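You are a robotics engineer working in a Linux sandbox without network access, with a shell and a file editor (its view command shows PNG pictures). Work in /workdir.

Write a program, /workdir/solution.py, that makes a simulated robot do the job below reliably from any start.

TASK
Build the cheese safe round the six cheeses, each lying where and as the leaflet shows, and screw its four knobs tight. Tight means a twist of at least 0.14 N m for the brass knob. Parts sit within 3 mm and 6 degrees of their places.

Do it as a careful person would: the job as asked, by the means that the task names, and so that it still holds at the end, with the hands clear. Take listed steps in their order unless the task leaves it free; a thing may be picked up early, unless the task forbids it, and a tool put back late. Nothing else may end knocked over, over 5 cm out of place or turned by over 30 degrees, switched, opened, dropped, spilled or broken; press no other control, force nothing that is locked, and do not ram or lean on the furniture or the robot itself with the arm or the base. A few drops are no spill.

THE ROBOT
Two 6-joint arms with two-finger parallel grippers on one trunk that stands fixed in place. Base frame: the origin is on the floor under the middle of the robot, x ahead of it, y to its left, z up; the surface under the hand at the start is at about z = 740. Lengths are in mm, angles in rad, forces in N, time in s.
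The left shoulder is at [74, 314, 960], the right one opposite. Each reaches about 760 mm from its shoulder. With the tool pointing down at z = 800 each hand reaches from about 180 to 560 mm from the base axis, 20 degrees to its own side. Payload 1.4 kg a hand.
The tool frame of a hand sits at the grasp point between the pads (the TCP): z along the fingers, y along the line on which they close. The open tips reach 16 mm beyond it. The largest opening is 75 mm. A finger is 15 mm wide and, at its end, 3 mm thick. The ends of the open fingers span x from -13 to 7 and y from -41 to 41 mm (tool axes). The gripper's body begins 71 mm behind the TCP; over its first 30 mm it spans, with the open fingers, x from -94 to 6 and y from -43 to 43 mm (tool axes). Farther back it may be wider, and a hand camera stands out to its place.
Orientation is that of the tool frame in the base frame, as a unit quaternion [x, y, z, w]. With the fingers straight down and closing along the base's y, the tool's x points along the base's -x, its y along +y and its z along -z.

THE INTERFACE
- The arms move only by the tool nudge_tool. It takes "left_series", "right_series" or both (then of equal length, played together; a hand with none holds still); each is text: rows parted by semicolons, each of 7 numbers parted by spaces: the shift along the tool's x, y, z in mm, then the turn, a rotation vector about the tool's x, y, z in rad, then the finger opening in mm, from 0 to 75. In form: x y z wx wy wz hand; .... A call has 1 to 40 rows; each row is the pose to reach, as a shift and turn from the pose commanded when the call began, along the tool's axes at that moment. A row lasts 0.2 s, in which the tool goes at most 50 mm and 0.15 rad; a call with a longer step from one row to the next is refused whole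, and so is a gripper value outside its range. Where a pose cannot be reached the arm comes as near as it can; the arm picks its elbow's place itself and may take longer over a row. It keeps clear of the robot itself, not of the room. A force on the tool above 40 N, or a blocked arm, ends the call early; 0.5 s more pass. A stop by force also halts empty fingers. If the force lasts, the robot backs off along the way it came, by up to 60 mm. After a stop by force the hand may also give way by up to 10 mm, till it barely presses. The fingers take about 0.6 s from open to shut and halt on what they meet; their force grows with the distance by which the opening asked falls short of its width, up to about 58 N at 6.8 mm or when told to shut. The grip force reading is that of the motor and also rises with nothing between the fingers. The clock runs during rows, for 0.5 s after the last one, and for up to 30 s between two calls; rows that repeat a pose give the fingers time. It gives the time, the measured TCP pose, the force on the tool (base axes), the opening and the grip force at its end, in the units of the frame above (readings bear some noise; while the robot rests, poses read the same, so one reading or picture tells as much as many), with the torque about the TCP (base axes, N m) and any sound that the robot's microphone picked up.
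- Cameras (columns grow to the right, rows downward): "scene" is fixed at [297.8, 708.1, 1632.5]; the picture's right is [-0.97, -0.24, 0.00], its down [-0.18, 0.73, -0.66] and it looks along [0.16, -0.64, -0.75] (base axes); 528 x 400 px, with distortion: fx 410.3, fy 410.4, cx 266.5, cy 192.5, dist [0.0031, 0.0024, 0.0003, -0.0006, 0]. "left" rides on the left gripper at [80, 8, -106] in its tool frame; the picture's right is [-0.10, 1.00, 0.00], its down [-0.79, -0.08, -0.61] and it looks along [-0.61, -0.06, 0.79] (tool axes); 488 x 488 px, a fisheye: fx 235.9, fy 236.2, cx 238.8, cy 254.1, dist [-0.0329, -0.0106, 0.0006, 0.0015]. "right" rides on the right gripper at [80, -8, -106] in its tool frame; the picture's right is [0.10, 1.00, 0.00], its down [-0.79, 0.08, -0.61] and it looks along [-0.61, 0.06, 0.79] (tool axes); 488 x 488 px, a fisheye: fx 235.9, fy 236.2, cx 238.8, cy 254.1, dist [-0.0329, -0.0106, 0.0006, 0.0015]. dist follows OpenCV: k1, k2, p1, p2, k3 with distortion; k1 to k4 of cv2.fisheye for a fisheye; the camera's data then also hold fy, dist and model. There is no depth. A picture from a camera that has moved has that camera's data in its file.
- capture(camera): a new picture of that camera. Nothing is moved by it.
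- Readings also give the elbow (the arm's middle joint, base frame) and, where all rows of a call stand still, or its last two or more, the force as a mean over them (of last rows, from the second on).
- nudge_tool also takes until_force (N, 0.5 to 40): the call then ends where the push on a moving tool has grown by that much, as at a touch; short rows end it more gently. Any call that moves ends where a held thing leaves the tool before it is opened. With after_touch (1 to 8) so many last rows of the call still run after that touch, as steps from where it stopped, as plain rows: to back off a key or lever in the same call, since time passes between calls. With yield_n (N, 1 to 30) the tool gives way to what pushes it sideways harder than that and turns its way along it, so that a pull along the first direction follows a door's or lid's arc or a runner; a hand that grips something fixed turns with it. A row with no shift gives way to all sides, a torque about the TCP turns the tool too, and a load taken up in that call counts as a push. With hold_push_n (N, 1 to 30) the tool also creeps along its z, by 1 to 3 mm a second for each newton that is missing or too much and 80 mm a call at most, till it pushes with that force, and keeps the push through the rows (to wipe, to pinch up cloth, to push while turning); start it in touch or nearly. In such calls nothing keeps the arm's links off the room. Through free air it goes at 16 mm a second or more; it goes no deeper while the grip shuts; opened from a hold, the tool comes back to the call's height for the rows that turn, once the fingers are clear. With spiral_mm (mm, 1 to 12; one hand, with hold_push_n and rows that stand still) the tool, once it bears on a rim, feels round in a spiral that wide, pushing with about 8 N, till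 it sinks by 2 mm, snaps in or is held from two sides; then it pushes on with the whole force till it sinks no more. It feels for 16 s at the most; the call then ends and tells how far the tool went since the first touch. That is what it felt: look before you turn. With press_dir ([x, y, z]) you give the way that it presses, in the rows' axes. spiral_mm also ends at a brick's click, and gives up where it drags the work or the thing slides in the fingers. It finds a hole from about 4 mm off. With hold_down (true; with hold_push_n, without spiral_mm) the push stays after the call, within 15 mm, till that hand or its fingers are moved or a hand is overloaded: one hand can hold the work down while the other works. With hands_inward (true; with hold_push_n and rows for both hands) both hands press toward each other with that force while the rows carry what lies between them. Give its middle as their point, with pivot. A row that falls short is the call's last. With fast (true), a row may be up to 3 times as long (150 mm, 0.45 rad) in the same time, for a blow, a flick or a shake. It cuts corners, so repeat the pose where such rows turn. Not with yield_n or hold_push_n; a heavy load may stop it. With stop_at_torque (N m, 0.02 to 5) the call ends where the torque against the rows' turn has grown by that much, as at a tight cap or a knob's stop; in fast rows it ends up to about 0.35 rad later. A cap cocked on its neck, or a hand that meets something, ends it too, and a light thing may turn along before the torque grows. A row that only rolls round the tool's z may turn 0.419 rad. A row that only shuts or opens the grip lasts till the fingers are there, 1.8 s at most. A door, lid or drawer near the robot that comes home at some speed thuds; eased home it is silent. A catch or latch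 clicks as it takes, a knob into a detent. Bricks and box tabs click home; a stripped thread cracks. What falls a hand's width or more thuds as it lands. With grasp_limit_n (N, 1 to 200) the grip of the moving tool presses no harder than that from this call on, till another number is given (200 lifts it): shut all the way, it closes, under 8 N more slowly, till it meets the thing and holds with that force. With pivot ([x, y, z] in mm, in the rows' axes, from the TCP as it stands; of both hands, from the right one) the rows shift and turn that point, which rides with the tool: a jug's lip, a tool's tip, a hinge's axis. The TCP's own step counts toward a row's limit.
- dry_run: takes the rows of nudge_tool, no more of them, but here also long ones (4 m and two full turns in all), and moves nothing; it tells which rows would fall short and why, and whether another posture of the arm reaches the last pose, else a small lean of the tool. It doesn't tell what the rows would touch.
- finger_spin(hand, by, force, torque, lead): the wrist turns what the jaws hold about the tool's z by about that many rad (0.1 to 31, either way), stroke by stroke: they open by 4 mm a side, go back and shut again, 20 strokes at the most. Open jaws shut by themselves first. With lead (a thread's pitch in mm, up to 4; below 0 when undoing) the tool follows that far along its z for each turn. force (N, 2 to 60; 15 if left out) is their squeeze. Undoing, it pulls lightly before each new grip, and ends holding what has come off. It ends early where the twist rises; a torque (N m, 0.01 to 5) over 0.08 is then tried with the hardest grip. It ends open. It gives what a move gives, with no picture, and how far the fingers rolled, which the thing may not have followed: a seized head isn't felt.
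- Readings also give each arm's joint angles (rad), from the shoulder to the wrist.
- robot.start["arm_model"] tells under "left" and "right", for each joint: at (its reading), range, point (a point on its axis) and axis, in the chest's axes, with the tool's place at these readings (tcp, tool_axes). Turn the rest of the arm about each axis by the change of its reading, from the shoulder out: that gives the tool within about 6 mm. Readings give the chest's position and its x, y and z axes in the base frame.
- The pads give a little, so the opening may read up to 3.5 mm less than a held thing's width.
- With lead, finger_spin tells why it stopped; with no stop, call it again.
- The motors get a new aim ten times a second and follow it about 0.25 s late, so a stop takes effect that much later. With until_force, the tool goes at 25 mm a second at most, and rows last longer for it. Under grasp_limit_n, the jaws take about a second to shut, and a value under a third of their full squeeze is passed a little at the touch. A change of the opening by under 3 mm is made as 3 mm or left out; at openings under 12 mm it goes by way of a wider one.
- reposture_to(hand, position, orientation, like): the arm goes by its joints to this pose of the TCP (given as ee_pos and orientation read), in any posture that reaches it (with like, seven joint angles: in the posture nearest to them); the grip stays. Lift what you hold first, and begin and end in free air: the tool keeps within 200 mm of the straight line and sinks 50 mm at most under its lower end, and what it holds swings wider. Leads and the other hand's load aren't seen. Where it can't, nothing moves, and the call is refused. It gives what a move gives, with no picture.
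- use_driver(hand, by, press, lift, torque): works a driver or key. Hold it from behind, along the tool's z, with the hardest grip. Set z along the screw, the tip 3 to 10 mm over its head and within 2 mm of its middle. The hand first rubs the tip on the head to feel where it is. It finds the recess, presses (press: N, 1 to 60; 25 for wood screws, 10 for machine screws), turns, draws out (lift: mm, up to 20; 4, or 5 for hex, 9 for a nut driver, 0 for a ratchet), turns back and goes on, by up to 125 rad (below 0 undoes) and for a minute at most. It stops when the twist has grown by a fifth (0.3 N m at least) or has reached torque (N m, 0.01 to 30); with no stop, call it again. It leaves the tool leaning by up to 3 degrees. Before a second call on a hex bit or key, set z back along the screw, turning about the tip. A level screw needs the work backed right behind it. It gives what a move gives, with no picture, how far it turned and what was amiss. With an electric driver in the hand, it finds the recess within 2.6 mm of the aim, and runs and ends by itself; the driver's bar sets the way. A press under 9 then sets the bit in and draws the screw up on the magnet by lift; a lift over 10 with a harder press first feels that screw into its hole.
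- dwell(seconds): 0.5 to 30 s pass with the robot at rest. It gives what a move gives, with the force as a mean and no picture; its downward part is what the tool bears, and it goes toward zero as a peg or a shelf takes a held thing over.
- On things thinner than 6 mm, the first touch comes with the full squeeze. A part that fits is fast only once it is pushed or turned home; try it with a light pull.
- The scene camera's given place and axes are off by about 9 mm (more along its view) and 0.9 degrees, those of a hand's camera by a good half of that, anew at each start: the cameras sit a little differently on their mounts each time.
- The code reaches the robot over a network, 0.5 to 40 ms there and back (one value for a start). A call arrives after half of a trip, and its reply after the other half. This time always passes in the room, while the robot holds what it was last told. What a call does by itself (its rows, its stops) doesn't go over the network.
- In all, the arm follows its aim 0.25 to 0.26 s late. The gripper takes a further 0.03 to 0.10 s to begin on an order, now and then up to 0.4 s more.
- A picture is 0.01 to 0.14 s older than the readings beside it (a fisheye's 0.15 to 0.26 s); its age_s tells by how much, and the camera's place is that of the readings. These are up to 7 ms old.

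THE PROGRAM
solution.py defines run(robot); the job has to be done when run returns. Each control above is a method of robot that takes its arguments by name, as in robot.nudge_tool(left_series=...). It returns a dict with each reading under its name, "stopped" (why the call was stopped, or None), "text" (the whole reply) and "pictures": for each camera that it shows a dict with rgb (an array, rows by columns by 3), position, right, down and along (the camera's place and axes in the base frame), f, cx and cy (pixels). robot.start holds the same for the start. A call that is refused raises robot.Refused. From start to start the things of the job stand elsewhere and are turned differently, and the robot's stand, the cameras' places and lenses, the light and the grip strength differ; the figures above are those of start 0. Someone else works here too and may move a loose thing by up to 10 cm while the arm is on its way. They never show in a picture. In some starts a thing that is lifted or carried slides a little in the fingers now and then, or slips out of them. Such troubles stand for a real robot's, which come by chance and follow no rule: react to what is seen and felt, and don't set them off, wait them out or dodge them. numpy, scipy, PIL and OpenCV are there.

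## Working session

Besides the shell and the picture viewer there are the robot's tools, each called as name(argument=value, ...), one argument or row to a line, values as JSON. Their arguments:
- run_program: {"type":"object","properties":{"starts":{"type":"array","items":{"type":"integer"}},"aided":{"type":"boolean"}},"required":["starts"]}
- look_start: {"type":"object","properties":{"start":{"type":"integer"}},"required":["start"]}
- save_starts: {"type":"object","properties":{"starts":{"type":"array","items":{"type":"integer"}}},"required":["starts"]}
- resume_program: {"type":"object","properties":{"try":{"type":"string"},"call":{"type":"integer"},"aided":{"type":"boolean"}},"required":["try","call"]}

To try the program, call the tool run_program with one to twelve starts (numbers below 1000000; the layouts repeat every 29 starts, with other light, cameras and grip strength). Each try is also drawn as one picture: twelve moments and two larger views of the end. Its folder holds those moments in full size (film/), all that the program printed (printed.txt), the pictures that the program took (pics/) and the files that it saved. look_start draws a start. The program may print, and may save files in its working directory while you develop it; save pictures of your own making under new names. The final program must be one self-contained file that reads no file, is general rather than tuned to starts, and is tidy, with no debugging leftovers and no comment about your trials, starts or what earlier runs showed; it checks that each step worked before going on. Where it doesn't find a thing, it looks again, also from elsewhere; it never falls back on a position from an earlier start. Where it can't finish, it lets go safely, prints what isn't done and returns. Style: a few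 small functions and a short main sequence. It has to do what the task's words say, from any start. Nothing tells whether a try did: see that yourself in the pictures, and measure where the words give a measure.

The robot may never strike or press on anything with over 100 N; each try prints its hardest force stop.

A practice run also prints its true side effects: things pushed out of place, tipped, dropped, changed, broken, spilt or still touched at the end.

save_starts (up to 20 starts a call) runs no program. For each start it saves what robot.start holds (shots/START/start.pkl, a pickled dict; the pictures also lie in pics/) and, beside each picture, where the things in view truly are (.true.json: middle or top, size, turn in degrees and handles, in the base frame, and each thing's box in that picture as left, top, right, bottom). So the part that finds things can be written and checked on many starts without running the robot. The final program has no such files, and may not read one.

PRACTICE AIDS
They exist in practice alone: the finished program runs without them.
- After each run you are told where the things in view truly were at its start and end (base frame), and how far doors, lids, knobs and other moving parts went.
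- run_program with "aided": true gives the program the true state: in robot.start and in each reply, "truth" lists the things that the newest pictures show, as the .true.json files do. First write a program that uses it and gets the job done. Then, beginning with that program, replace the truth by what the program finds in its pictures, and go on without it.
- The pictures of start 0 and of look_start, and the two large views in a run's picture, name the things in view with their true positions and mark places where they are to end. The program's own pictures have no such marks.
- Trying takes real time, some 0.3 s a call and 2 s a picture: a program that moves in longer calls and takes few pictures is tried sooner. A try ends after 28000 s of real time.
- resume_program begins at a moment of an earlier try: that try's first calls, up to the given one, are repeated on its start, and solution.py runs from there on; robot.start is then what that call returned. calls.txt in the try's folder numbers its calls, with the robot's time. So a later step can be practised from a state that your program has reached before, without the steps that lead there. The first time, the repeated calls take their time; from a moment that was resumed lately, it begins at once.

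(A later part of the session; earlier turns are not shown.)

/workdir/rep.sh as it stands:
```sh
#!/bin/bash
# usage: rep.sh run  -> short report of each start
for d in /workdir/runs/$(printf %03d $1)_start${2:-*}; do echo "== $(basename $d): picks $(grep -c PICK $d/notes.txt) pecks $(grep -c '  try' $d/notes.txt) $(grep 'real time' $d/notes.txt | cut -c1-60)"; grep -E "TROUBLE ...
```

run_program(
  starts=[0,23,25,26,27,28,16,17,20,22,24,32],
  aided=true,
)

```text
start 0: the program ran to its end; ended at 1554 s after 908 calls; force stops 0; side effects: none; picture: runs/050_start0/film.png
truly, at the start (base frame, mm): marble base middle [688.0, 15.0, 752.0], turned 176.0 degrees; grooved post middle [494.0, 318.0, 820.0], turned 89.0 degrees; grooved post middle [493.0, 268.0, 820.0], turned 89.0 degrees; grooved post middle [492.0, 218.0, 820.0], turned 89.0 degrees; grooved post middle [492.0, 168.0, 820.0], turned 89.0 degrees; short gauze panel middle [573.0, 240.0, 800.0], turned -90.0 degrees; short gauze panel middle [611.0, 240.0, 800.0], turned -90.0 degrees; long gauze panel middle [649.0, 240.0, 800.0], turned -90.0 degrees; long gauze panel middle [687.0, 240.0, 800.0], turned -90.0 degrees; slatted shelf middle [450.0, -453.0, 768.0], turned -79.0 degrees; wooden roof middle [652.0, -372.0, 758.0], turned -86.0 degrees; round white cheese middle [382.0, 12.0, 757.0], turned 42.0 degrees; pyramid cheese middle [488.0, -164.0, 759.0], turned -23.0 degrees; round yellow cheese middle [667.0, -190.0, 753.0], turned 17.0 degrees; heart cheese middle [461.0, -298.0, 752.0], turned -179.0 degrees; log cheese middle [486.0, -50.0, 754.0], turned 41.0 degrees
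truly, at the end (base frame, mm): marble base middle [444.0, -44.0, 752.0], turned -94.0 degrees; grooved post middle [362.0, -138.0, 822.0], turned -4.0 degrees; grooved post middle [513.0, -148.0, 822.0], turned 84.0 degrees; grooved post middle [375.0, 61.0, 822.0], turned -94.0 degrees; grooved post middle [525.0, 52.0, 822.0], turned 176.0 degrees; short gauze panel middle [436.0, -143.0, 818.0], turned -3.0 degrees; short gauze panel middle [449.0, 56.0, 818.0], turned -3.0 degrees; long gauze panel middle [369.0, -39.0, 818.0], turned -94.0 degrees; long gauze panel middle [519.0, -47.0, 818.0], turned -93.0 degrees; slatted shelf middle [445.0, -42.0, 792.0], turned 86.0 degrees; wooden roof middle [652.0, -372.0, 758.0], turned -86.0 degrees; round white cheese middle [440.0, -96.0, 781.0], turned 99.0 degrees; pyramid cheese middle [442.0, -44.0, 783.0], turned -4.0 degrees; round yellow cheese middle [447.0, 8.0, 777.0], turned 104.0 degrees; heart cheese middle [441.0, -95.0, 832.0], turned 87.0 degrees; log cheese middle [444.0, -42.0, 834.0], turned 87.0 degrees

start 23: the program ran to its end; ended at 1832 s after 965 calls; force stops 0; side effects: none; picture: runs/050_start23/film.png
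truly, at the start (base frame, mm): marble base middle [664.0, -109.0, 752.0], turned -97.0 degrees; grooved post middle [473.0, 201.0, 820.0], turned 92.0 degrees; grooved post middle [475.0, 151.0, 820.0], turned 92.0 degrees; grooved post middle [477.0, 101.0, 820.0], turned 92.0 degrees; grooved post middle [479.0, 51.0, 820.0], turned 92.0 degrees; short gauze panel middle [598.0, 170.0, 800.0], turned -86.0 degrees; short gauze panel middle [636.0, 173.0, 800.0], turned -86.0 degrees; long gauze panel middle [674.0, 175.0, 800.0], turned -86.0 degrees; long gauze panel middle [712.0, 178.0, 800.0], turned -86.0 degrees; slatted shelf middle [411.0, -531.0, 768.0], turned -93.0 degrees; wooden roof middle [627.0, -532.0, 758.0], turned -107.0 degrees; round white cheese middle [458.0, -209.0, 757.0], turned -129.0 degrees; pyramid cheese middle [518.0, -312.0, 759.0], turned 131.0 degrees; round yellow cheese middle [380.0, -32.0, 753.0], turned 33.0 degrees; heart cheese middle [374.0, -354.0, 752.0], turned 115.0 degrees; log cheese middle [482.0, -32.0, 754.0], turned -63.0 degrees
truly, at the end (base frame, mm): marble base middle [441.0, -148.0, 752.0], turned -90.0 degrees; grooved post middle [367.0, -47.0, 822.0], turned -89.0 degrees; grooved post middle [517.0, -47.0, 822.0], turned -180.0 degrees; grooved post middle [516.0, -247.0, 822.0], turned 89.0 degrees; grooved post middle [366.0, -247.0, 822.0], turned 0.0 degrees; short gauze panel middle [441.0, -47.0, 818.0], turned 0.0 degrees; short gauze panel middle [441.0, -248.0, 818.0], turned 0.0 degrees; long gauze panel middle [367.0, -148.0, 818.0], turned -90.0 degrees; long gauze panel middle [517.0, -147.0, 818.0], turned -90.0 degrees; slatted shelf middle [442.0, -148.0, 792.0], turned 90.0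 degrees; wooden roof middle [627.0, -532.0, 758.0], turned -107.0 degrees; round white cheese middle [441.0, -200.0, 781.0], turned -41.0 degrees; pyramid cheese middle [439.0, -147.0, 783.0], turned 90.0 degrees; round yellow cheese middle [441.0, -96.0, 777.0], turned 33.0 degrees; heart cheese middle [440.0, -199.0, 832.0], turned 90.0 degrees; log cheese middle [440.0, -147.0, 834.0], turned -90.0 degrees

start 25: the program ran to its end; ended at 1990 s after 1030 calls; force stops 0; side effects: none; picture: runs/050_start25/film.png
truly, at the start (base frame, mm): marble base middle [652.0, -15.0, 752.0], turned 87.0 degrees; grooved post middle [380.0, 302.0, 820.0], turned 97.0 degrees; grooved post middle [386.0, 253.0, 820.0], turned 97.0 degrees; grooved post middle [392.0, 203.0, 820.0], turned 97.0 degrees; grooved post middle [398.0, 153.0, 820.0], turned 97.0 degrees; short gauze panel middle [516.0, 263.0, 800.0], turned -95.0 degrees; short gauze panel middle [553.0, 260.0, 800.0], turned -95.0 degrees; long gauze panel middle [591.0, 257.0, 800.0], turned -95.0 degrees; long gauze panel middle [629.0, 254.0, 800.0], turned -95.0 degrees; slatted shelf middle [406.0, -490.0, 768.0], turned 95.0 degrees; wooden roof middle [536.0, -258.0, 758.0], turned -3.0 degrees; round white cheese middle [280.0, 151.0, 757.0], turned -131.0 degrees; pyramid cheese middle [342.0, -151.0, 759.0], turned -69.0 degrees; round yellow cheese middle [379.0, 28.0, 753.0], turned -13.0 degrees; heart cheese middle [376.0, -65.0, 752.0], turned -8.0 degrees; log cheese middle [464.0, -61.0, 754.0], turned 157.0 degrees
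truly, at the end (base frame, mm): marble base middle [370.0, -21.0, 752.0], turned 91.0 degrees; grooved post middle [293.0, 78.0, 822.0], turned -89.0 degrees; grooved post middle [296.0, -122.0, 822.0], turned 0.0 degrees; grooved post middle [444.0, 79.0, 822.0], turned -179.0 degrees; grooved post middle [345.0, -234.0, 814.0], turned -179.0 degrees; short gauze panel middle [371.0, -121.0, 818.0], turned 1.0 degrees; short gauze panel middle [367.0, 78.0, 818.0], turned 1.0 degrees; long gauze panel middle [446.0, -21.0, 818.0], turned 91.0 degrees; long gauze panel middle [295.0, -22.0, 818.0], turned 91.0 degrees; slatted shelf middle [370.0, -22.0, 792.0], turned -89.0 degrees; wooden roof middle [536.0, -258.0, 758.0], turned -3.0 degrees; round white cheese middle [371.0, -73.0, 781.0], turned -160.0 degrees; pyramid cheese middle [369.0, -21.0, 783.0], turned -89.0 degrees; round yellow cheese middle [369.0, 31.0, 777.0], turned -15.0 degrees; heart cheese middle [370.0, -74.0, 832.0], turned 91.0 degrees; log cheese middle [369.0, -21.0, 834.0], turned 91.0 degrees

start 26: the program ran to its end; ended at 1589 s after 845 calls; force stops 0; side effects: none; picture: runs/050_start26/film.png
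truly, at the start (base frame, mm): marble base middle [559.0, -53.0, 752.0], turned 6.0 degrees; grooved post middle [400.0, 369.0, 820.0], turned 83.0 degrees; grooved post middle [394.0, 320.0, 820.0], turned 83.0 degrees; grooved post middle [388.0, 270.0, 820.0], turned 83.0 degrees; grooved post middle [382.0, 220.0, 820.0], turned 83.0 degrees; short gauze panel middle [496.0, 271.0, 800.0], turned -107.0 degrees; short gauze panel middle [532.0, 261.0, 800.0], turned -107.0 degrees; long gauze panel middle [568.0, 250.0, 800.0], turned -107.0 degrees; long gauze panel middle [605.0, 239.0, 800.0], turned -107.0 degrees; slatted shelf middle [381.0, -467.0, 768.0], turned -83.0 degrees; wooden roof middle [561.0, -374.0, 758.0], turned -92.0 degrees; round white cheese middle [306.0, 240.0, 757.0], turned 177.0 degrees; pyramid cheese middle [367.0, 29.0, 759.0], turned 12.0 degrees; round yellow cheese middle [306.0, -76.0, 753.0], turned 0.0 degrees; heart cheese middle [312.0, -312.0, 752.0], turned -143.0 degrees; log cheese middle [292.0, 319.0, 754.0], turned -153.0 degrees
truly, at the end (base frame, mm): marble base middle [421.0, -17.0, 752.0], turned 6.0 degrees; grooved post middle [329.0, -102.0, 822.0], turned 5.0 degrees; grooved post middle [314.0, 48.0, 822.0], turned -84.0 degrees; grooved post middle [512.0, 68.0, 822.0], turned -174.0 degrees; grooved post middle [528.0, -82.0, 822.0], turned 96.0 degrees; short gauze panel middle [520.0, -6.0, 818.0], turned 96.0 degrees; short gauze panel middle [321.0, -26.0, 818.0], turned 96.0 degrees; long gauze panel middle [568.0, 250.0, 800.0], turned -107.0 degrees; long gauze panel middle [605.0, 239.0, 800.0], turned -107.0 degrees; slatted shelf middle [420.0, -17.0, 792.0], turned 6.0 degrees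; wooden roof middle [561.0, -374.0, 758.0], turned -92.0 degrees; round white cheese middle [368.0, -22.0, 781.0], turned -90.0 degrees; pyramid cheese middle [420.0, -18.0, 783.0], turned 6.0 degrees; round yellow cheese middle [471.0, -13.0, 777.0], turned 157.0 degrees; heart cheese middle [369.0, -22.0, 832.0], turned 6.0 degrees; log cheese middle [421.0, -17.0, 834.0], turned -174.0 degrees

start 27: the program ran to its end; ended at 2316 s after 1244 calls; force stops 0; side effects: none; picture: runs/050_start27/film.png
truly, at the start (base frame, mm): marble base middle [506.0, -176.0, 752.0], turned 178.0 degrees; grooved post middle [433.0, 289.0, 820.0], turned 69.0 degrees; grooved post middle [415.0, 242.0, 820.0], turned 69.0 degrees; grooved post middle [397.0, 195.0, 820.0], turned 69.0 degrees; grooved post middle [379.0, 149.0, 820.0], turned 69.0 degrees; short gauze panel middle [521.0, 69.0, 800.0], turned -87.0 degrees; short gauze panel middle [559.0, 71.0, 800.0], turned -87.0 degrees; long gauze panel middle [596.0, 73.0, 800.0], turned -87.0 degrees; long gauze panel middle [634.0, 75.0, 800.0], turned -87.0 degrees; slatted shelf middle [313.0, -531.0, 768.0], turned -91.0 degrees; wooden roof middle [510.0, -484.0, 758.0], turned -94.0 degrees; round white cheese middle [441.0, -24.0, 757.0], turned -153.0 degrees; pyramid cheese middle [317.0, -264.0, 759.0], turned 143.0 degrees; round yellow cheese middle [249.0, -350.0, 753.0], turned -37.0 degrees; heart cheese middle [342.0, -362.0, 752.0], turned -85.0 degrees; log cheese middle [340.0, 60.0, 754.0], turned -95.0 degrees
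truly, at the end (base frame, mm): marble base middle [394.0, -98.0, 752.0], turned 121.0 degrees; grooved post middle [523.0, -137.0, 829.0], turned 31.0 degrees; grooved post middle [406.0, 26.0, 822.0], turned -149.0 degrees; grooved post middle [382.0, -223.0, 822.0], turned 31.0 degrees; short gauze panel middle [283.0, -267.0, 794.0], turned 90.0 degrees; short gauze panel middle [559.0, 71.0, 800.0], turned -87.0 degrees; long gauze panel middle [597.0, 73.0, 800.0], turned -87.0 degrees; long gauze panel middle [635.0, 75.0, 800.0], turned -87.0 degrees; slatted shelf middle [394.0, -99.0, 792.0], turned -59.0 degrees; wooden roof middle [510.0, -484.0, 758.0], turned -94.0 degrees; round white cheese middle [367.0, -55.0, 781.0], turned -158.0 degrees; pyramid cheese middle [393.0, -100.0, 783.0], turned 121.0 degrees; round yellow cheese middle [421.0, -142.0, 777.0], turned -36.0 degrees; log cheese middle [392.0, -99.0, 834.0], turned -58.0 degrees; square cheese middle [421.0, -143.0, 832.0], turned -149.0 degrees; brass knob middle [314.0, 240.0, 751.0], turned -75.0 degrees

start 28: the program ran to its end; ended at 2282 s after 1250 calls; force stops 0; side effects: none; picture: runs/050_start28/film.png
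truly, at the start (base frame, mm): marble base middle [622.0, -30.0, 752.0], turned -95.0 degrees; grooved post middle [486.0, 379.0, 820.0], turned 93.0 degrees; grooved post middle [489.0, 330.0, 820.0], turned 93.0 degrees; grooved post middle [491.0, 280.0, 820.0], turned 93.0 degrees; grooved post middle [494.0, 230.0, 820.0], turned 93.0 degrees; short gauze panel middle [626.0, 283.0, 800.0], turned -116.0 degrees; short gauze panel middle [660.0, 266.0, 800.0], turned -116.0 degrees; long gauze panel middle [695.0, 249.0, 800.0], turned -116.0 degrees; long gauze panel middle [729.0, 233.0, 800.0], turned -116.0 degrees; slatted shelf middle [439.0, -441.0, 768.0], turned -93.0 degrees; wooden roof middle [621.0, -397.0, 758.0], turned 87.0 degrees; round white cheese middle [456.0, -155.0, 757.0], turned 102.0 degrees; pyramid cheese middle [545.0, -208.0, 759.0], turned -16.0 degrees; round yellow cheese middle [448.0, -20.0, 753.0], turned 5.0 degrees; heart cheese middle [475.0, -295.0, 752.0], turned 19.0 degrees; log cheese middle [469.0, 146.0, 754.0], turned -6.0 degrees
truly, at the end (base frame, mm): marble base middle [444.0, 32.0, 752.0], turned -91.0 degrees; grooved post middle [518.0, -69.0, 822.0], turned 86.0 degrees; grooved post middle [368.0, -67.0, 822.0], turned -4.0 degrees; short gauze panel middle [444.0, -68.0, 818.0], turned 180.0 degrees; long gauze panel middle [519.0, 30.0, 818.0], turned 90.0 degrees; slatted shelf middle [441.0, 32.0, 792.0], turned 91.0 degrees; wooden roof middle [445.0, 33.0, 892.0], turned 90.0 degrees; round white cheese middle [443.0, -21.0, 781.0], turned 168.0 degrees; brass knob middle [371.0, 133.0, 895.0], turned 64.0 degrees; brass knob middle [518.0, -69.0, 895.0], turned 142.0 degrees; brass knob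 middle [520.0, 131.0, 895.0], turned -39.0 degrees; post holder middle [490.0, 305.0, 751.0], turned -87.0 degrees

start 16: the program ran to its end; ended at 947 s after 443 calls; force stops 0; side effects: none; picture: runs/050_start16/film.png
truly, at the start (base frame, mm): marble base middle [562.0, -52.0, 752.0], turned -171.0 degrees; grooved post middle [364.0, 344.0, 820.0], turned 86.0 degrees; grooved post middle [361.0, 294.0, 820.0], turned 86.0 degrees; grooved post middle [358.0, 244.0, 820.0], turned 86.0 degrees; grooved post middle [355.0, 194.0, 820.0], turned 86.0 degrees; short gauze panel middle [512.0, 254.0, 800.0], turned -60.0 degrees; short gauze panel middle [545.0, 273.0, 800.0], turned -60.0 degrees; long gauze panel middle [578.0, 292.0, 800.0], turned -60.0 degrees; long gauze panel middle [611.0, 311.0, 800.0], turned -60.0 degrees; slatted shelf middle [339.0, -445.0, 768.0], turned -72.0 degrees; wooden roof middle [539.0, -383.0, 758.0], turned -94.0 degrees; round white cheese middle [357.0, -188.0, 757.0], turned -88.0 degrees; pyramid cheese middle [339.0, 54.0, 759.0], turned -49.0 degrees; round yellow cheese middle [373.0, -118.0, 753.0], turned 15.0 degrees; heart cheese middle [370.0, -272.0, 752.0], turned -73.0 degrees; log cheese middle [430.0, 103.0, 754.0], turned -102.0 degrees
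truly, at the end (base frame, mm): marble base middle [396.0, 6.0, 752.0], turned -174.0 degrees; grooved post middle [364.0, 344.0, 820.0], turned 86.0 degrees; grooved post middle [361.0, 294.0, 820.0], turned 86.0 degrees; grooved post middle [358.0, 244.0, 820.0], turned 86.0 degrees; grooved post middle [355.0, 194.0, 820.0], turned 86.0 degrees; short gauze panel middle [512.0, 254.0, 800.0], turned -60.0 degrees; short gauze panel middle [545.0, 273.0, 800.0], turned -60.0 degrees; long gauze panel middle [578.0, 292.0, 800.0], turned -60.0 degrees; long gauze panel middle [611.0, 311.0, 800.0], turned -60.0 degrees; slatted shelf middle [339.0, -445.0, 768.0], turned -72.0 degrees; wooden roof middle [539.0, -383.0, 758.0], turned -94.0 degrees; round white cheese middle [357.0, -188.0, 757.0], turned -88.0 degrees; pyramid cheese middle [398.0, 9.0, 783.0], turned -82.0 degrees; round yellow cheese middle [527.0, 522.0, 753.0], turned 105.0 degrees; heart cheese middle [370.0, -272.0, 752.0], turned -73.0 degrees; log cheese middle [379.0, 542.0, 754.0], turned -89.0 degrees

start 17: the program ran to its end; ended at 1575 s after 823 calls; force stops 0; side effects: none; picture: runs/050_start17/film.png
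truly, at the start (base frame, mm): marble base middle [534.0, -32.0, 752.0], turned -92.0 degrees; grooved post middle [375.0, 410.0, 820.0], turned 90.0 degrees; grooved post middle [375.0, 360.0, 820.0], turned 90.0 degrees; grooved post middle [375.0, 310.0, 820.0], turned 90.0 degrees; grooved post middle [375.0, 260.0, 820.0], turned 90.0 degrees; short gauze panel middle [483.0, 263.0, 800.0], turned -92.0 degrees; short gauze panel middle [521.0, 261.0, 800.0], turned -92.0 degrees; long gauze panel middle [559.0, 260.0, 800.0], turned -92.0 degrees; long gauze panel middle [597.0, 258.0, 800.0], turned -92.0 degrees; slatted shelf middle [330.0, -318.0, 768.0], turned -82.0 degrees; wooden roof middle [517.0, -298.0, 758.0], turned -88.0 degrees; round white cheese middle [279.0, 280.0, 757.0], turned 4.0 degrees; pyramid cheese middle [330.0, -153.0, 759.0], turned 29.0 degrees; round yellow cheese middle [268.0, 51.0, 753.0], turned -115.0 degrees; heart cheese middle [324.0, -61.0, 752.0], turned 180.0 degrees; log cheese middle [701.0, 96.0, 754.0], turned -47.0 degrees
truly, at the end (base frame, mm): marble base middle [343.0, 35.0, 752.0], turned -89.0 degrees; grooved post middle [269.0, -66.0, 822.0], turned -1.0 degrees; grooved post middle [266.0, 134.0, 822.0], turned -89.0 degrees; grooved post middle [416.0, 136.0, 822.0], turned -179.0 degrees; grooved post middle [419.0, -64.0, 822.0], turned 91.0 degrees; short gauze panel middle [343.0, -65.0, 818.0], turned 1.0 degrees; short gauze panel middle [340.0, 135.0, 818.0], turned 1.0 degrees; long gauze panel middle [268.0, 35.0, 818.0], turned -89.0 degrees; long gauze panel middle [417.0, 37.0, 818.0], turned -89.0 degrees; slatted shelf middle [344.0, 36.0, 792.0], turned 91.0 degrees; wooden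 roof middle [517.0, -298.0, 758.0], turned -88.0 degrees; round white cheese middle [343.0, -18.0, 781.0], turned 2.0 degrees; pyramid cheese middle [344.0, 34.0, 783.0], turned 91.0 degrees; round yellow cheese middle [342.0, 87.0, 777.0], turned -84.0 degrees; heart cheese middle [344.0, -18.0, 832.0], turned 91.0 degrees; log cheese middle [344.0, 35.0, 834.0], turned -89.0 degrees

start 20: the program ran to its end; ended at 1542 s after 855 calls; force stops 0; side effects: none; picture: runs/050_start20/film.png
truly, at the start (base frame, mm): marble base middle [604.0, -155.0, 752.0], turned -90.0 degrees; grooved post middle [496.0, 273.0, 820.0], turned 75.0 degrees; grooved post middle [483.0, 224.0, 820.0], turned 75.0 degrees; grooved post middle [470.0, 176.0, 820.0], turned 75.0 degrees; grooved post middle [457.0, 128.0, 820.0], turned 75.0 degrees; short gauze panel middle [627.0, 139.0, 800.0], turned -65.0 degrees; short gauze panel middle [662.0, 155.0, 800.0], turned -65.0 degrees; long gauze panel middle [696.0, 171.0, 800.0], turned -65.0 degrees; long gauze panel middle [730.0, 187.0, 800.0], turned -65.0 degrees; slatted shelf middle [413.0, -534.0, 768.0], turned -88.0 degrees; wooden roof middle [616.0, -439.0, 758.0], turned 87.0 degrees; round white cheese middle [381.0, 16.0, 757.0], turned 102.0 degrees; pyramid cheese middle [466.0, -396.0, 759.0], turned 26.0 degrees; round yellow cheese middle [747.0, -212.0, 753.0], turned 28.0 degrees; heart cheese middle [335.0, -300.0, 752.0], turned -51.0 degrees; log cheese middle [483.0, 26.0, 754.0], turned -82.0 degrees
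truly, at the end (base frame, mm): marble base middle [447.0, -63.0, 752.0], turned -91.0 degrees; grooved post middle [373.0, 37.0, 822.0], turned -92.0 degrees; grooved post middle [371.0, -162.0, 822.0], turned 0.0 degrees; grooved post middle [538.0, 34.0, 829.0], turned 179.0 degrees; grooved post middle [521.0, -164.0, 822.0], turned 90.0 degrees; short gauze panel middle [442.0, 110.0, 767.0], turned 89.0 degrees; short gauze panel middle [662.0, 155.0, 800.0], turned -65.0 degrees; long gauze panel middle [696.0, 171.0, 800.0], turned -65.0 degrees; long gauze panel middle [731.0, 187.0, 800.0], turned -65.0 degrees; slatted shelf middle [447.0, -63.0, 792.0], turned 89.0 degrees; wooden roof middle [616.0, -439.0, 758.0], turned 87.0 degrees; round white cheese middle [446.0, -116.0, 781.0], turned 96.0 degrees; pyramid cheese middle [446.0, -61.0, 783.0], turned 90.0 degrees; round yellow cheese middle [447.0, -11.0, 777.0], turned 113.0 degrees; heart cheese middle [447.0, -115.0, 832.0], turned 90.0 degrees; log cheese middle [446.0, -63.0, 834.0], turned -91.0 degrees

start 22: the program ran to its end; ended at 2014 s after 1078 calls; force stops 0; side effects: none; picture: runs/050_start22/film.png
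truly, at the start (base frame, mm): marble base middle [573.0, -43.0, 752.0], turned 84.0 degrees; grooved post middle [331.0, 250.0, 820.0], turned 119.0 degrees; grooved post middle [355.0, 207.0, 820.0], turned 119.0 degrees; grooved post middle [380.0, 163.0, 820.0], turned 119.0 degrees; grooved post middle [404.0, 119.0, 820.0], turned 119.0 degrees; short gauze panel middle [522.0, 220.0, 800.0], turned -82.0 degrees; short gauze panel middle [560.0, 225.0, 800.0], turned -82.0 degrees; long gauze panel middle [598.0, 230.0, 800.0], turned -82.0 degrees; long gauze panel middle [635.0, 236.0, 800.0], turned -82.0 degrees; slatted shelf middle [269.0, -507.0, 768.0], turned -86.0 degrees; wooden roof middle [453.0, -384.0, 758.0], turned -84.0 degrees; round white cheese middle [220.0, 106.0, 757.0], turned -152.0 degrees; pyramid cheese middle [408.0, -2.0, 759.0], turned 159.0 degrees; round yellow cheese middle [363.0, -175.0, 753.0], turned -31.0 degrees; heart cheese middle [290.0, -310.0, 752.0], turned 15.0 degrees; log cheese middle [224.0, 272.0, 754.0], turned -21.0 degrees
truly, at the end (base frame, mm): marble base middle [393.0, -96.0, 752.0], turned 60.0 degrees; grooved post middle [508.0, -47.0, 822.0], turned 146.0 degrees; grooved post middle [278.0, -145.0, 822.0], turned -34.0 degrees; grooved post middle [408.0, -220.0, 822.0], turned 58.0 degrees; short gauze panel middle [343.0, -182.0, 818.0], turned -29.0 degrees; long gauze panel middle [458.0, -133.0, 818.0], turned -120.0 degrees; slatted shelf middle [393.0, -95.0, 792.0], turned 60.0 degrees; wooden roof middle [393.0, -95.0, 892.0], turned -120.0 degrees; round white cheese middle [367.0, -142.0, 781.0], turned 120.0 degrees; pyramid cheese middle [393.0, -97.0, 783.0], turned 151.0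 degrees; heart cheese middle [367.0, -141.0, 832.0], turned 61.0 degrees; brass knob middle [378.0, 28.0, 895.0], turned 121.0 degrees; brass knob middle [508.0, -47.0, 895.0], turned 19.0 degrees; brass knob middle [408.0, -220.0, 895.0], turned -15.0 degrees; brass knob middle [278.0, -145.0, 895.0], turned 71.0 degrees; post holder middle [368.0, 185.0, 751.0], turned -61.0 degrees

start 24: the program ran to its end; ended at 847 s after 415 calls; force stops 0; side effects: cheese log is still touched; safe post is still touched; picture: runs/050_start24/film.png
truly, at the start (base frame, mm): marble base middle [629.0, 14.0, 752.0], turned 93.0 degrees; grooved post middle [446.0, 435.0, 820.0], turned 94.0 degrees; grooved post middle [450.0, 386.0, 820.0], turned 94.0 degrees; grooved post middle [453.0, 336.0, 820.0], turned 94.0 degrees; grooved post middle [457.0, 286.0, 820.0], turned 94.0 degrees; short gauze panel middle [567.0, 287.0, 800.0], turned -76.0 degrees; short gauze panel middle [604.0, 297.0, 800.0], turned -76.0 degrees; long gauze panel middle [641.0, 306.0, 800.0], turned -76.0 degrees; long gauze panel middle [678.0, 315.0, 800.0], turned -76.0 degrees; slatted shelf middle [400.0, -353.0, 768.0], turned 91.0 degrees; wooden roof middle [594.0, -318.0, 758.0], turned -94.0 degrees; round white cheese middle [348.0, 121.0, 757.0], turned -36.0 degrees; pyramid cheese middle [400.0, -129.0, 759.0], turned -140.0 degrees; round yellow cheese middle [430.0, 133.0, 753.0], turned -42.0 degrees; heart cheese middle [318.0, -57.0, 752.0], turned -92.0 degrees; log cheese middle [336.0, 288.0, 754.0], turned 176.0 degrees
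truly, at the end (base frame, mm): marble base middle [383.0, 33.0, 752.0], turned 88.0 degrees; grooved post middle [446.0, 436.0, 820.0], turned 94.0 degrees; grooved post middle [442.0, 399.0, 823.0], turned 94.0 degrees; grooved post middle [453.0, 336.0, 820.0], turned 94.0 degrees; grooved post middle [457.0, 286.0, 820.0], turned 94.0 degrees; short gauze panel middle [567.0, 287.0, 800.0], turned -76.0 degrees; short gauze panel middle [604.0, 297.0, 800.0], turned -76.0 degrees; long gauze panel middle [641.0, 306.0, 800.0], turned -76.0 degrees; long gauze panel middle [678.0, 315.0, 800.0], turned -76.0 degrees; slatted shelf middle [382.0, 34.0, 792.0], turned -91.0 degrees; wooden roof middle [594.0, -318.0, 758.0], turned -94.0 degrees; round white cheese middle [382.0, -21.0, 781.0], turned -101.0 degrees; heart cheese middle [380.0, -19.0, 832.0], turned 89.0 degrees; log cheese middle [335.0, 311.0, 765.0], turned 34.0 degrees; square cheese middle [346.0, -193.0, 752.0], turned -150.0 degrees; brass knob middle [314.0, 389.0, 751.0], turned -6.0 degrees

start 32: the program ran to its end; ended at 2876 s after 1694 calls; force stops 0; side effects: none; picture: runs/050_start32/film.png
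truly, at the start (base frame, mm): marble base middle [638.0, -130.0, 752.0], turned -96.0 degrees; grooved post middle [490.0, 291.0, 820.0], turned 93.0 degrees; grooved post middle [493.0, 241.0, 820.0], turned 93.0 degrees; grooved post middle [496.0, 191.0, 820.0], turned 93.0 degrees; grooved post middle [499.0, 141.0, 820.0], turned 93.0 degrees; short gauze panel middle [604.0, 169.0, 800.0], turned -106.0 degrees; short gauze panel middle [641.0, 158.0, 800.0], turned -106.0 degrees; long gauze panel middle [677.0, 148.0, 800.0], turned -106.0 degrees; long gauze panel middle [714.0, 138.0, 800.0], turned -106.0 degrees; slatted shelf middle [381.0, -524.0, 768.0], turned -94.0 degrees; wooden roof middle [558.0, -453.0, 758.0], turned -89.0 degrees; round white cheese middle [473.0, -145.0, 757.0], turned -133.0 degrees; pyramid cheese middle [415.0, -353.0, 759.0], turned -98.0 degrees; round yellow cheese middle [373.0, -46.0, 753.0], turned 14.0 degrees; heart cheese middle [344.0, -380.0, 752.0], turned 5.0 degrees; log cheese middle [341.0, 325.0, 754.0], turned -20.0 degrees
truly, at the end (base frame, mm): marble base middle [401.0, -41.0, 752.0], turned -90.0 degrees; grooved post middle [327.0, 59.0, 822.0], turned -90.0 degrees; grooved post middle [326.0, -141.0, 822.0], turned 0.0 degrees; grooved post middle [476.0, 58.0, 822.0], turned 180.0 degrees; grooved post middle [472.0, -254.0, 814.0], turned 91.0 degrees; short gauze panel middle [401.0, -140.0, 818.0], turned 1.0 degrees; short gauze panel middle [401.0, 58.0, 818.0], turned 0.0 degrees; long gauze panel middle [476.0, -42.0, 818.0], turned -90.0 degrees; long gauze panel middle [327.0, -41.0, 818.0], turned -90.0 degrees; slatted shelf middle [401.0, -42.0, 792.0], turned 90.0 degrees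; wooden roof middle [558.0, -453.0, 758.0], turned -89.0 degrees; round white cheese middle [400.0, -93.0, 781.0], turned -172.0 degrees; pyramid cheese middle [400.0, -42.0, 783.0], turned -90.0 degrees; round yellow cheese middle [402.0, 11.0, 777.0], turned -47.0 degrees; heart cheese middle [400.0, -94.0, 832.0], turned 90.0 degrees; log cheese middle [400.0, -43.0, 834.0], turned -90.0 degrees
```

```bash
cd /workdir; N=14 W=130 ./rep.sh 50 2>&1 | head -220
```

```text
== 050_start0: picks 22 pecks 8 [ 908  1554] real time 2487.76 cpu 238.22 MB 345
[ 907  1547] NOT DONE some part won't sit in its place
== 050_start16: picks 7 pecks 0 [ 443   947] real time 1539.31 cpu 194.98 MB 256
[ 173   324] !! stopped in row 4 (right hand): the held thing left the tool
[ 175   326] PRINT The base stopped short: stopped in row 4 (right hand): the held thing left the tool
[ 190   385] !! stopped in row 27 (left hand): the held thing left the tool
[ 191   386] trouble stopped in row 27 (left hand): the held thing left the tool
[ 192   387] TROUBLE stopped in row 27 (left hand): the held thing left the tool
[ 196   394] SEARCH pyramid [396.   8. 765.]  [396.5   8.4 764.5   0.   -0.3   8. ] 0.25
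[ 202   434] SEARCH pyramid [396.   8. 783.] close [397.4   8.7 764.9   0.   -0.    7.8] 0.03
[ 442   940] NOT DONE some part won't sit in its place
== 050_start17: picks 21 pecks 8 [ 823  1575] real time 2353.52 cpu 222.37 MB 324
[ 674  1149] TROUBLE the post is out of reach
[ 822  1569] NOT DONE some part won't sit in its place
== 050_start20: picks 19 pecks 18 [ 855  1542] real time 2390.99 cpu 237.59 MB 256
[ 158   303] !! None ["left hand out of reach, approached as far as the arm can: row 5 (row 5: the arm would meet the robot's body
[ 160   304] PRINT The base stopped short: a pose was out of reach
[ 552   911] trouble the short sticks on its way down
[ 854  1536] NOT DONE some part won't sit in its place
== 050_start22: picks 27 pecks 14 [1078  2014] real time 3906.51 cpu 193.79 MB 325
[ 264   494] TROUBLE something is in the way of the left hand
[ 276   526] TROUBLE something is in the way of the left hand
[ 289   559] TROUBLE something is in the way of the left hand
[1077  2007] ALL DONE
== 050_start23: picks 23 pecks 14 [ 965  1832] real time 2745.99 cpu 248.6 MB 337
[ 728  1157] trouble the long sticks on its way down
[ 964  1827] NOT DONE some part won't sit in its place
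== 050_start24: picks 14 pecks 0 [ 415   847] real time 1471.74 cpu 191.71 MB 266
[  37   101] !! stopped in row 13 (right hand): the held thing left the tool
[  38   102] TROUBLE stopped in row 13 (right hand): the held thing left the tool
[  44   116] SEARCH white [354.   5. 740.]  [349.1  20.4 740.    0.    0.    1.3] 0.02
[  50   136] SEARCH white [349.  20. 757.] close [349.   20.7 740.    0.    0.    3.6] 0.05
[ 351   669] !! stopped in row 5 (left hand): the held thing left the tool
[ 352   670] TROUBLE stopped in row 5 (left hand): the held thing left the tool
[ 357   680] SEARCH log [332. 289. 740.]  [329.5 292.7 739.9   0.   -0.   -3.4] 0.05
[ 363   704] SEARCH log [330. 293. 754.] close [316.9 295.2 754.4   2.7  83.9  -2.9] 83.95
[ 387   756] SEARCH log [355. 291. 740.]  [357.3 290.  740.   -0.   -0.    0.4] 0.0
[ 393   780] SEARCH log [357. 290. 754.] close [342.9 290.7 754.8  -0.1  83.9   0.2] 83.93
[ 405   819] !! stopped in row 5 (left hand): the arm was blocked (forearm on something outside)
[ 406   820] TROUBLE stopped in row 5 (left hand): the arm was blocked (forearm on something outside)
[ 407   821] TROUBLE there is no place to set down the log
[ 408   824] TROUBLE there is no place to set down the log
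== 050_start25: picks 29 pecks 11 [1030  1990] real time 2935.66 cpu 298.12 MB 346
[ 670  1130] trouble no free path for the left arm
[ 741  1249] SEARCH post [ 444. -119.  765.]  [ 403.1 -148.2  769.1   87.9   67.8  -74.1] 99.68
[ 747  1295] SEARCH post [ 388. -204.  759.] close [ 402.5 -147.9  769.6   99.3  -12.3  -11. ] 99.87
[ 804  1401] TROUBLE the post is out of reach
[ 851  1481] TROUBLE the post is out of reach
[ 893  1546] TROUBLE the post is out of reach
[1029  1984] NOT DONE some part won't sit in its place
== 050_start26: picks 22 pecks 7 [ 845  1589] real time 2481.33 cpu 252.89 MB 268
[ 162   316] !! stopped in row 6 (right hand): the held thing left the tool
[ 164   317] PRINT The base stopped short: stopped in row 6 (right hand): the held thing left the tool
[ 207   412] !! stopped in row 5 (left hand): the held thing left the tool
[ 208   413] TROUBLE stopped in row 5 (left hand): the held thing left the tool
[ 213   422] SEARCH white [305. 241. 740.]  [304.4 242.7 740.   -0.    0.   -7.1] 0.01
[ 219   446] SEARCH white [304. 243. 757.] close [305.1 242.8 740.2  -0.    0.    0.5] 0.02
[ 374   694] !! stopped in row 11 (left hand): the held thing left the tool
[ 375   694] trouble stopped in row 11 (left hand): the held thing left the tool
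[ 376   695] TROUBLE stopped in row 11 (left hand): the held thing left the tool
[ 380   705] SEARCH square [471. 372. 740.]  [444.5 420.3 740.   -0.   -0.   48.6] 0.01
[ 386   723] SEARCH square [445. 420. 752.] close [444.8 419.6 740.1   0.   -0.   49.1] 0.01
[ 648  1121] trouble a corner of the panel has missed its groove
[ 844  1582] NOT DONE some part won't sit in its place
== 050_start27: picks 24 pecks 35 [1244  2316] real time 3543.92 cpu 398.57 MB 311
[ 482   852] TROUBLE the post is not where it should be
[ 486   861] SEARCH post [320.  81. 740.]  [359.3  46.1 752.7 -80.9  46.9 -47.2] 89.97
[ 492   905] SEARCH post [410.  75. 753.] close [358.8  46.4 752.1 -81.3  46.7 -47.5] 90.22
[ 550  1019] TROUBLE the post is not where it should be
[ 555  1036] SEARCH post [ 301. -382.  740.]  [ 309.5 -361.5  752.9  -63.1  -73.1  -63.1] 90.06
[ 561  1083] SEARCH post [ 301. -304.  753.] close [ 309.4 -361.7  752.   -63.3  -73.2  -62.9] 90.29
[ 571  1120] !! stopped in row 21 (right hand): the arm was blocked (forearm on something outside)
[ 572  1120] TROUBLE stopped in row 21 (right hand): the arm was blocked (forearm on something outside)
[ 686  1282] trouble a corner of the panel has missed its groove
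[ 705  1305] trouble the short has slid too far in the fingers
[ 707  1309] TROUBLE the short has slid too far in the fingers
[ 904  1542] trouble a corner of the panel has missed its groove
[ 974  1620] trouble the short sticks on its way down
[ 976  1627] TROUBLE the short sticks on its way down
== 050_start28: picks 30 pecks 17 [1250  2282] real time 4455.33 cpu 237.3 MB 331
[ 157   307] !! None ["left hand out of reach, approached as far as the arm can: row 5 (row 5: the arm would meet the robot's body
[ 159   308] PRINT The base stopped short: a pose was out of reach
[ 232   439] !! stopped in row 6 (left hand): the held thing left the tool
[ 233   440] trouble stopped in row 6 (left hand): the held thing left the tool
[ 234   441] TROUBLE stopped in row 6 (left hand): the held thing left the tool
[ 238   446] SEARCH yellow [507. 495. 740.]  [507.1 497.3 738.6  -0.4  -0.5  57.3] 0.59
[ 244   463] SEARCH yellow [507. 497. 752.] close [505.3 496.4 740.   -0.   -0.   -0.7] 0.0
[ 358   653] !! stopped in row 5 (left hand): the held thing left the tool
[ 359   654] trouble stopped in row 5 (left hand): the held thing left the tool
[ 360   655] TROUBLE stopped in row 5 (left hand): the held thing left the tool
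[ 364   662] SEARCH square [409. 533. 740.]  [412.7 536.5 740.    0.   -0.1  -0.5] 0.07
[ 370   682] SEARCH square [413. 536. 752.] close [413.1 536.  739.9   0.   -0.   90.1] 0.02
[ 677  1120] trouble the long sticks on its way down
[ 717  1181] trouble no free path for the right arm
== 050_start32: picks 58 pecks 9 [1694  2876] real time 4273.3 cpu 484.89 MB 330
[  29    84] TROUBLE the white is not where it should be
[  33    90] SEARCH white [ 468. -146.  740.]  [497.5 -57.7 740.   -0.   -0.    3.7] 0.0
[  39   112] SEARCH white [497. -58. 757.] close [498.8 -55.9 740.    0.    0.    3.2] 0.05
[ 521   943] TROUBLE a finger missed its hole in the panel rack
[ 774  1355] SEARCH post [ 467. -143.  764.]  [ 569.5 -174.5  752.9   75.8   64.7  -75.9] 89.93
[ 780  1399] SEARCH post [ 560. -232.  753.] close [ 568.2 -174.4  752.6   76.    64.5  -75.4] 90.05
[ 843  1509] TROUBLE the post is out of reach
[ 888  1575] TROUBLE the post is out of reach
[ 934  1643] TROUBLE the post is out of reach
[ 980  1710] TROUBLE the post is out of reach
[1026  1779] TROUBLE the post is out of reach
[1072  1846] TROUBLE the post is out of reach
[1118  1914] TROUBLE the post is out of reach
[1163  1981] TROUBLE the post is out of reach
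```

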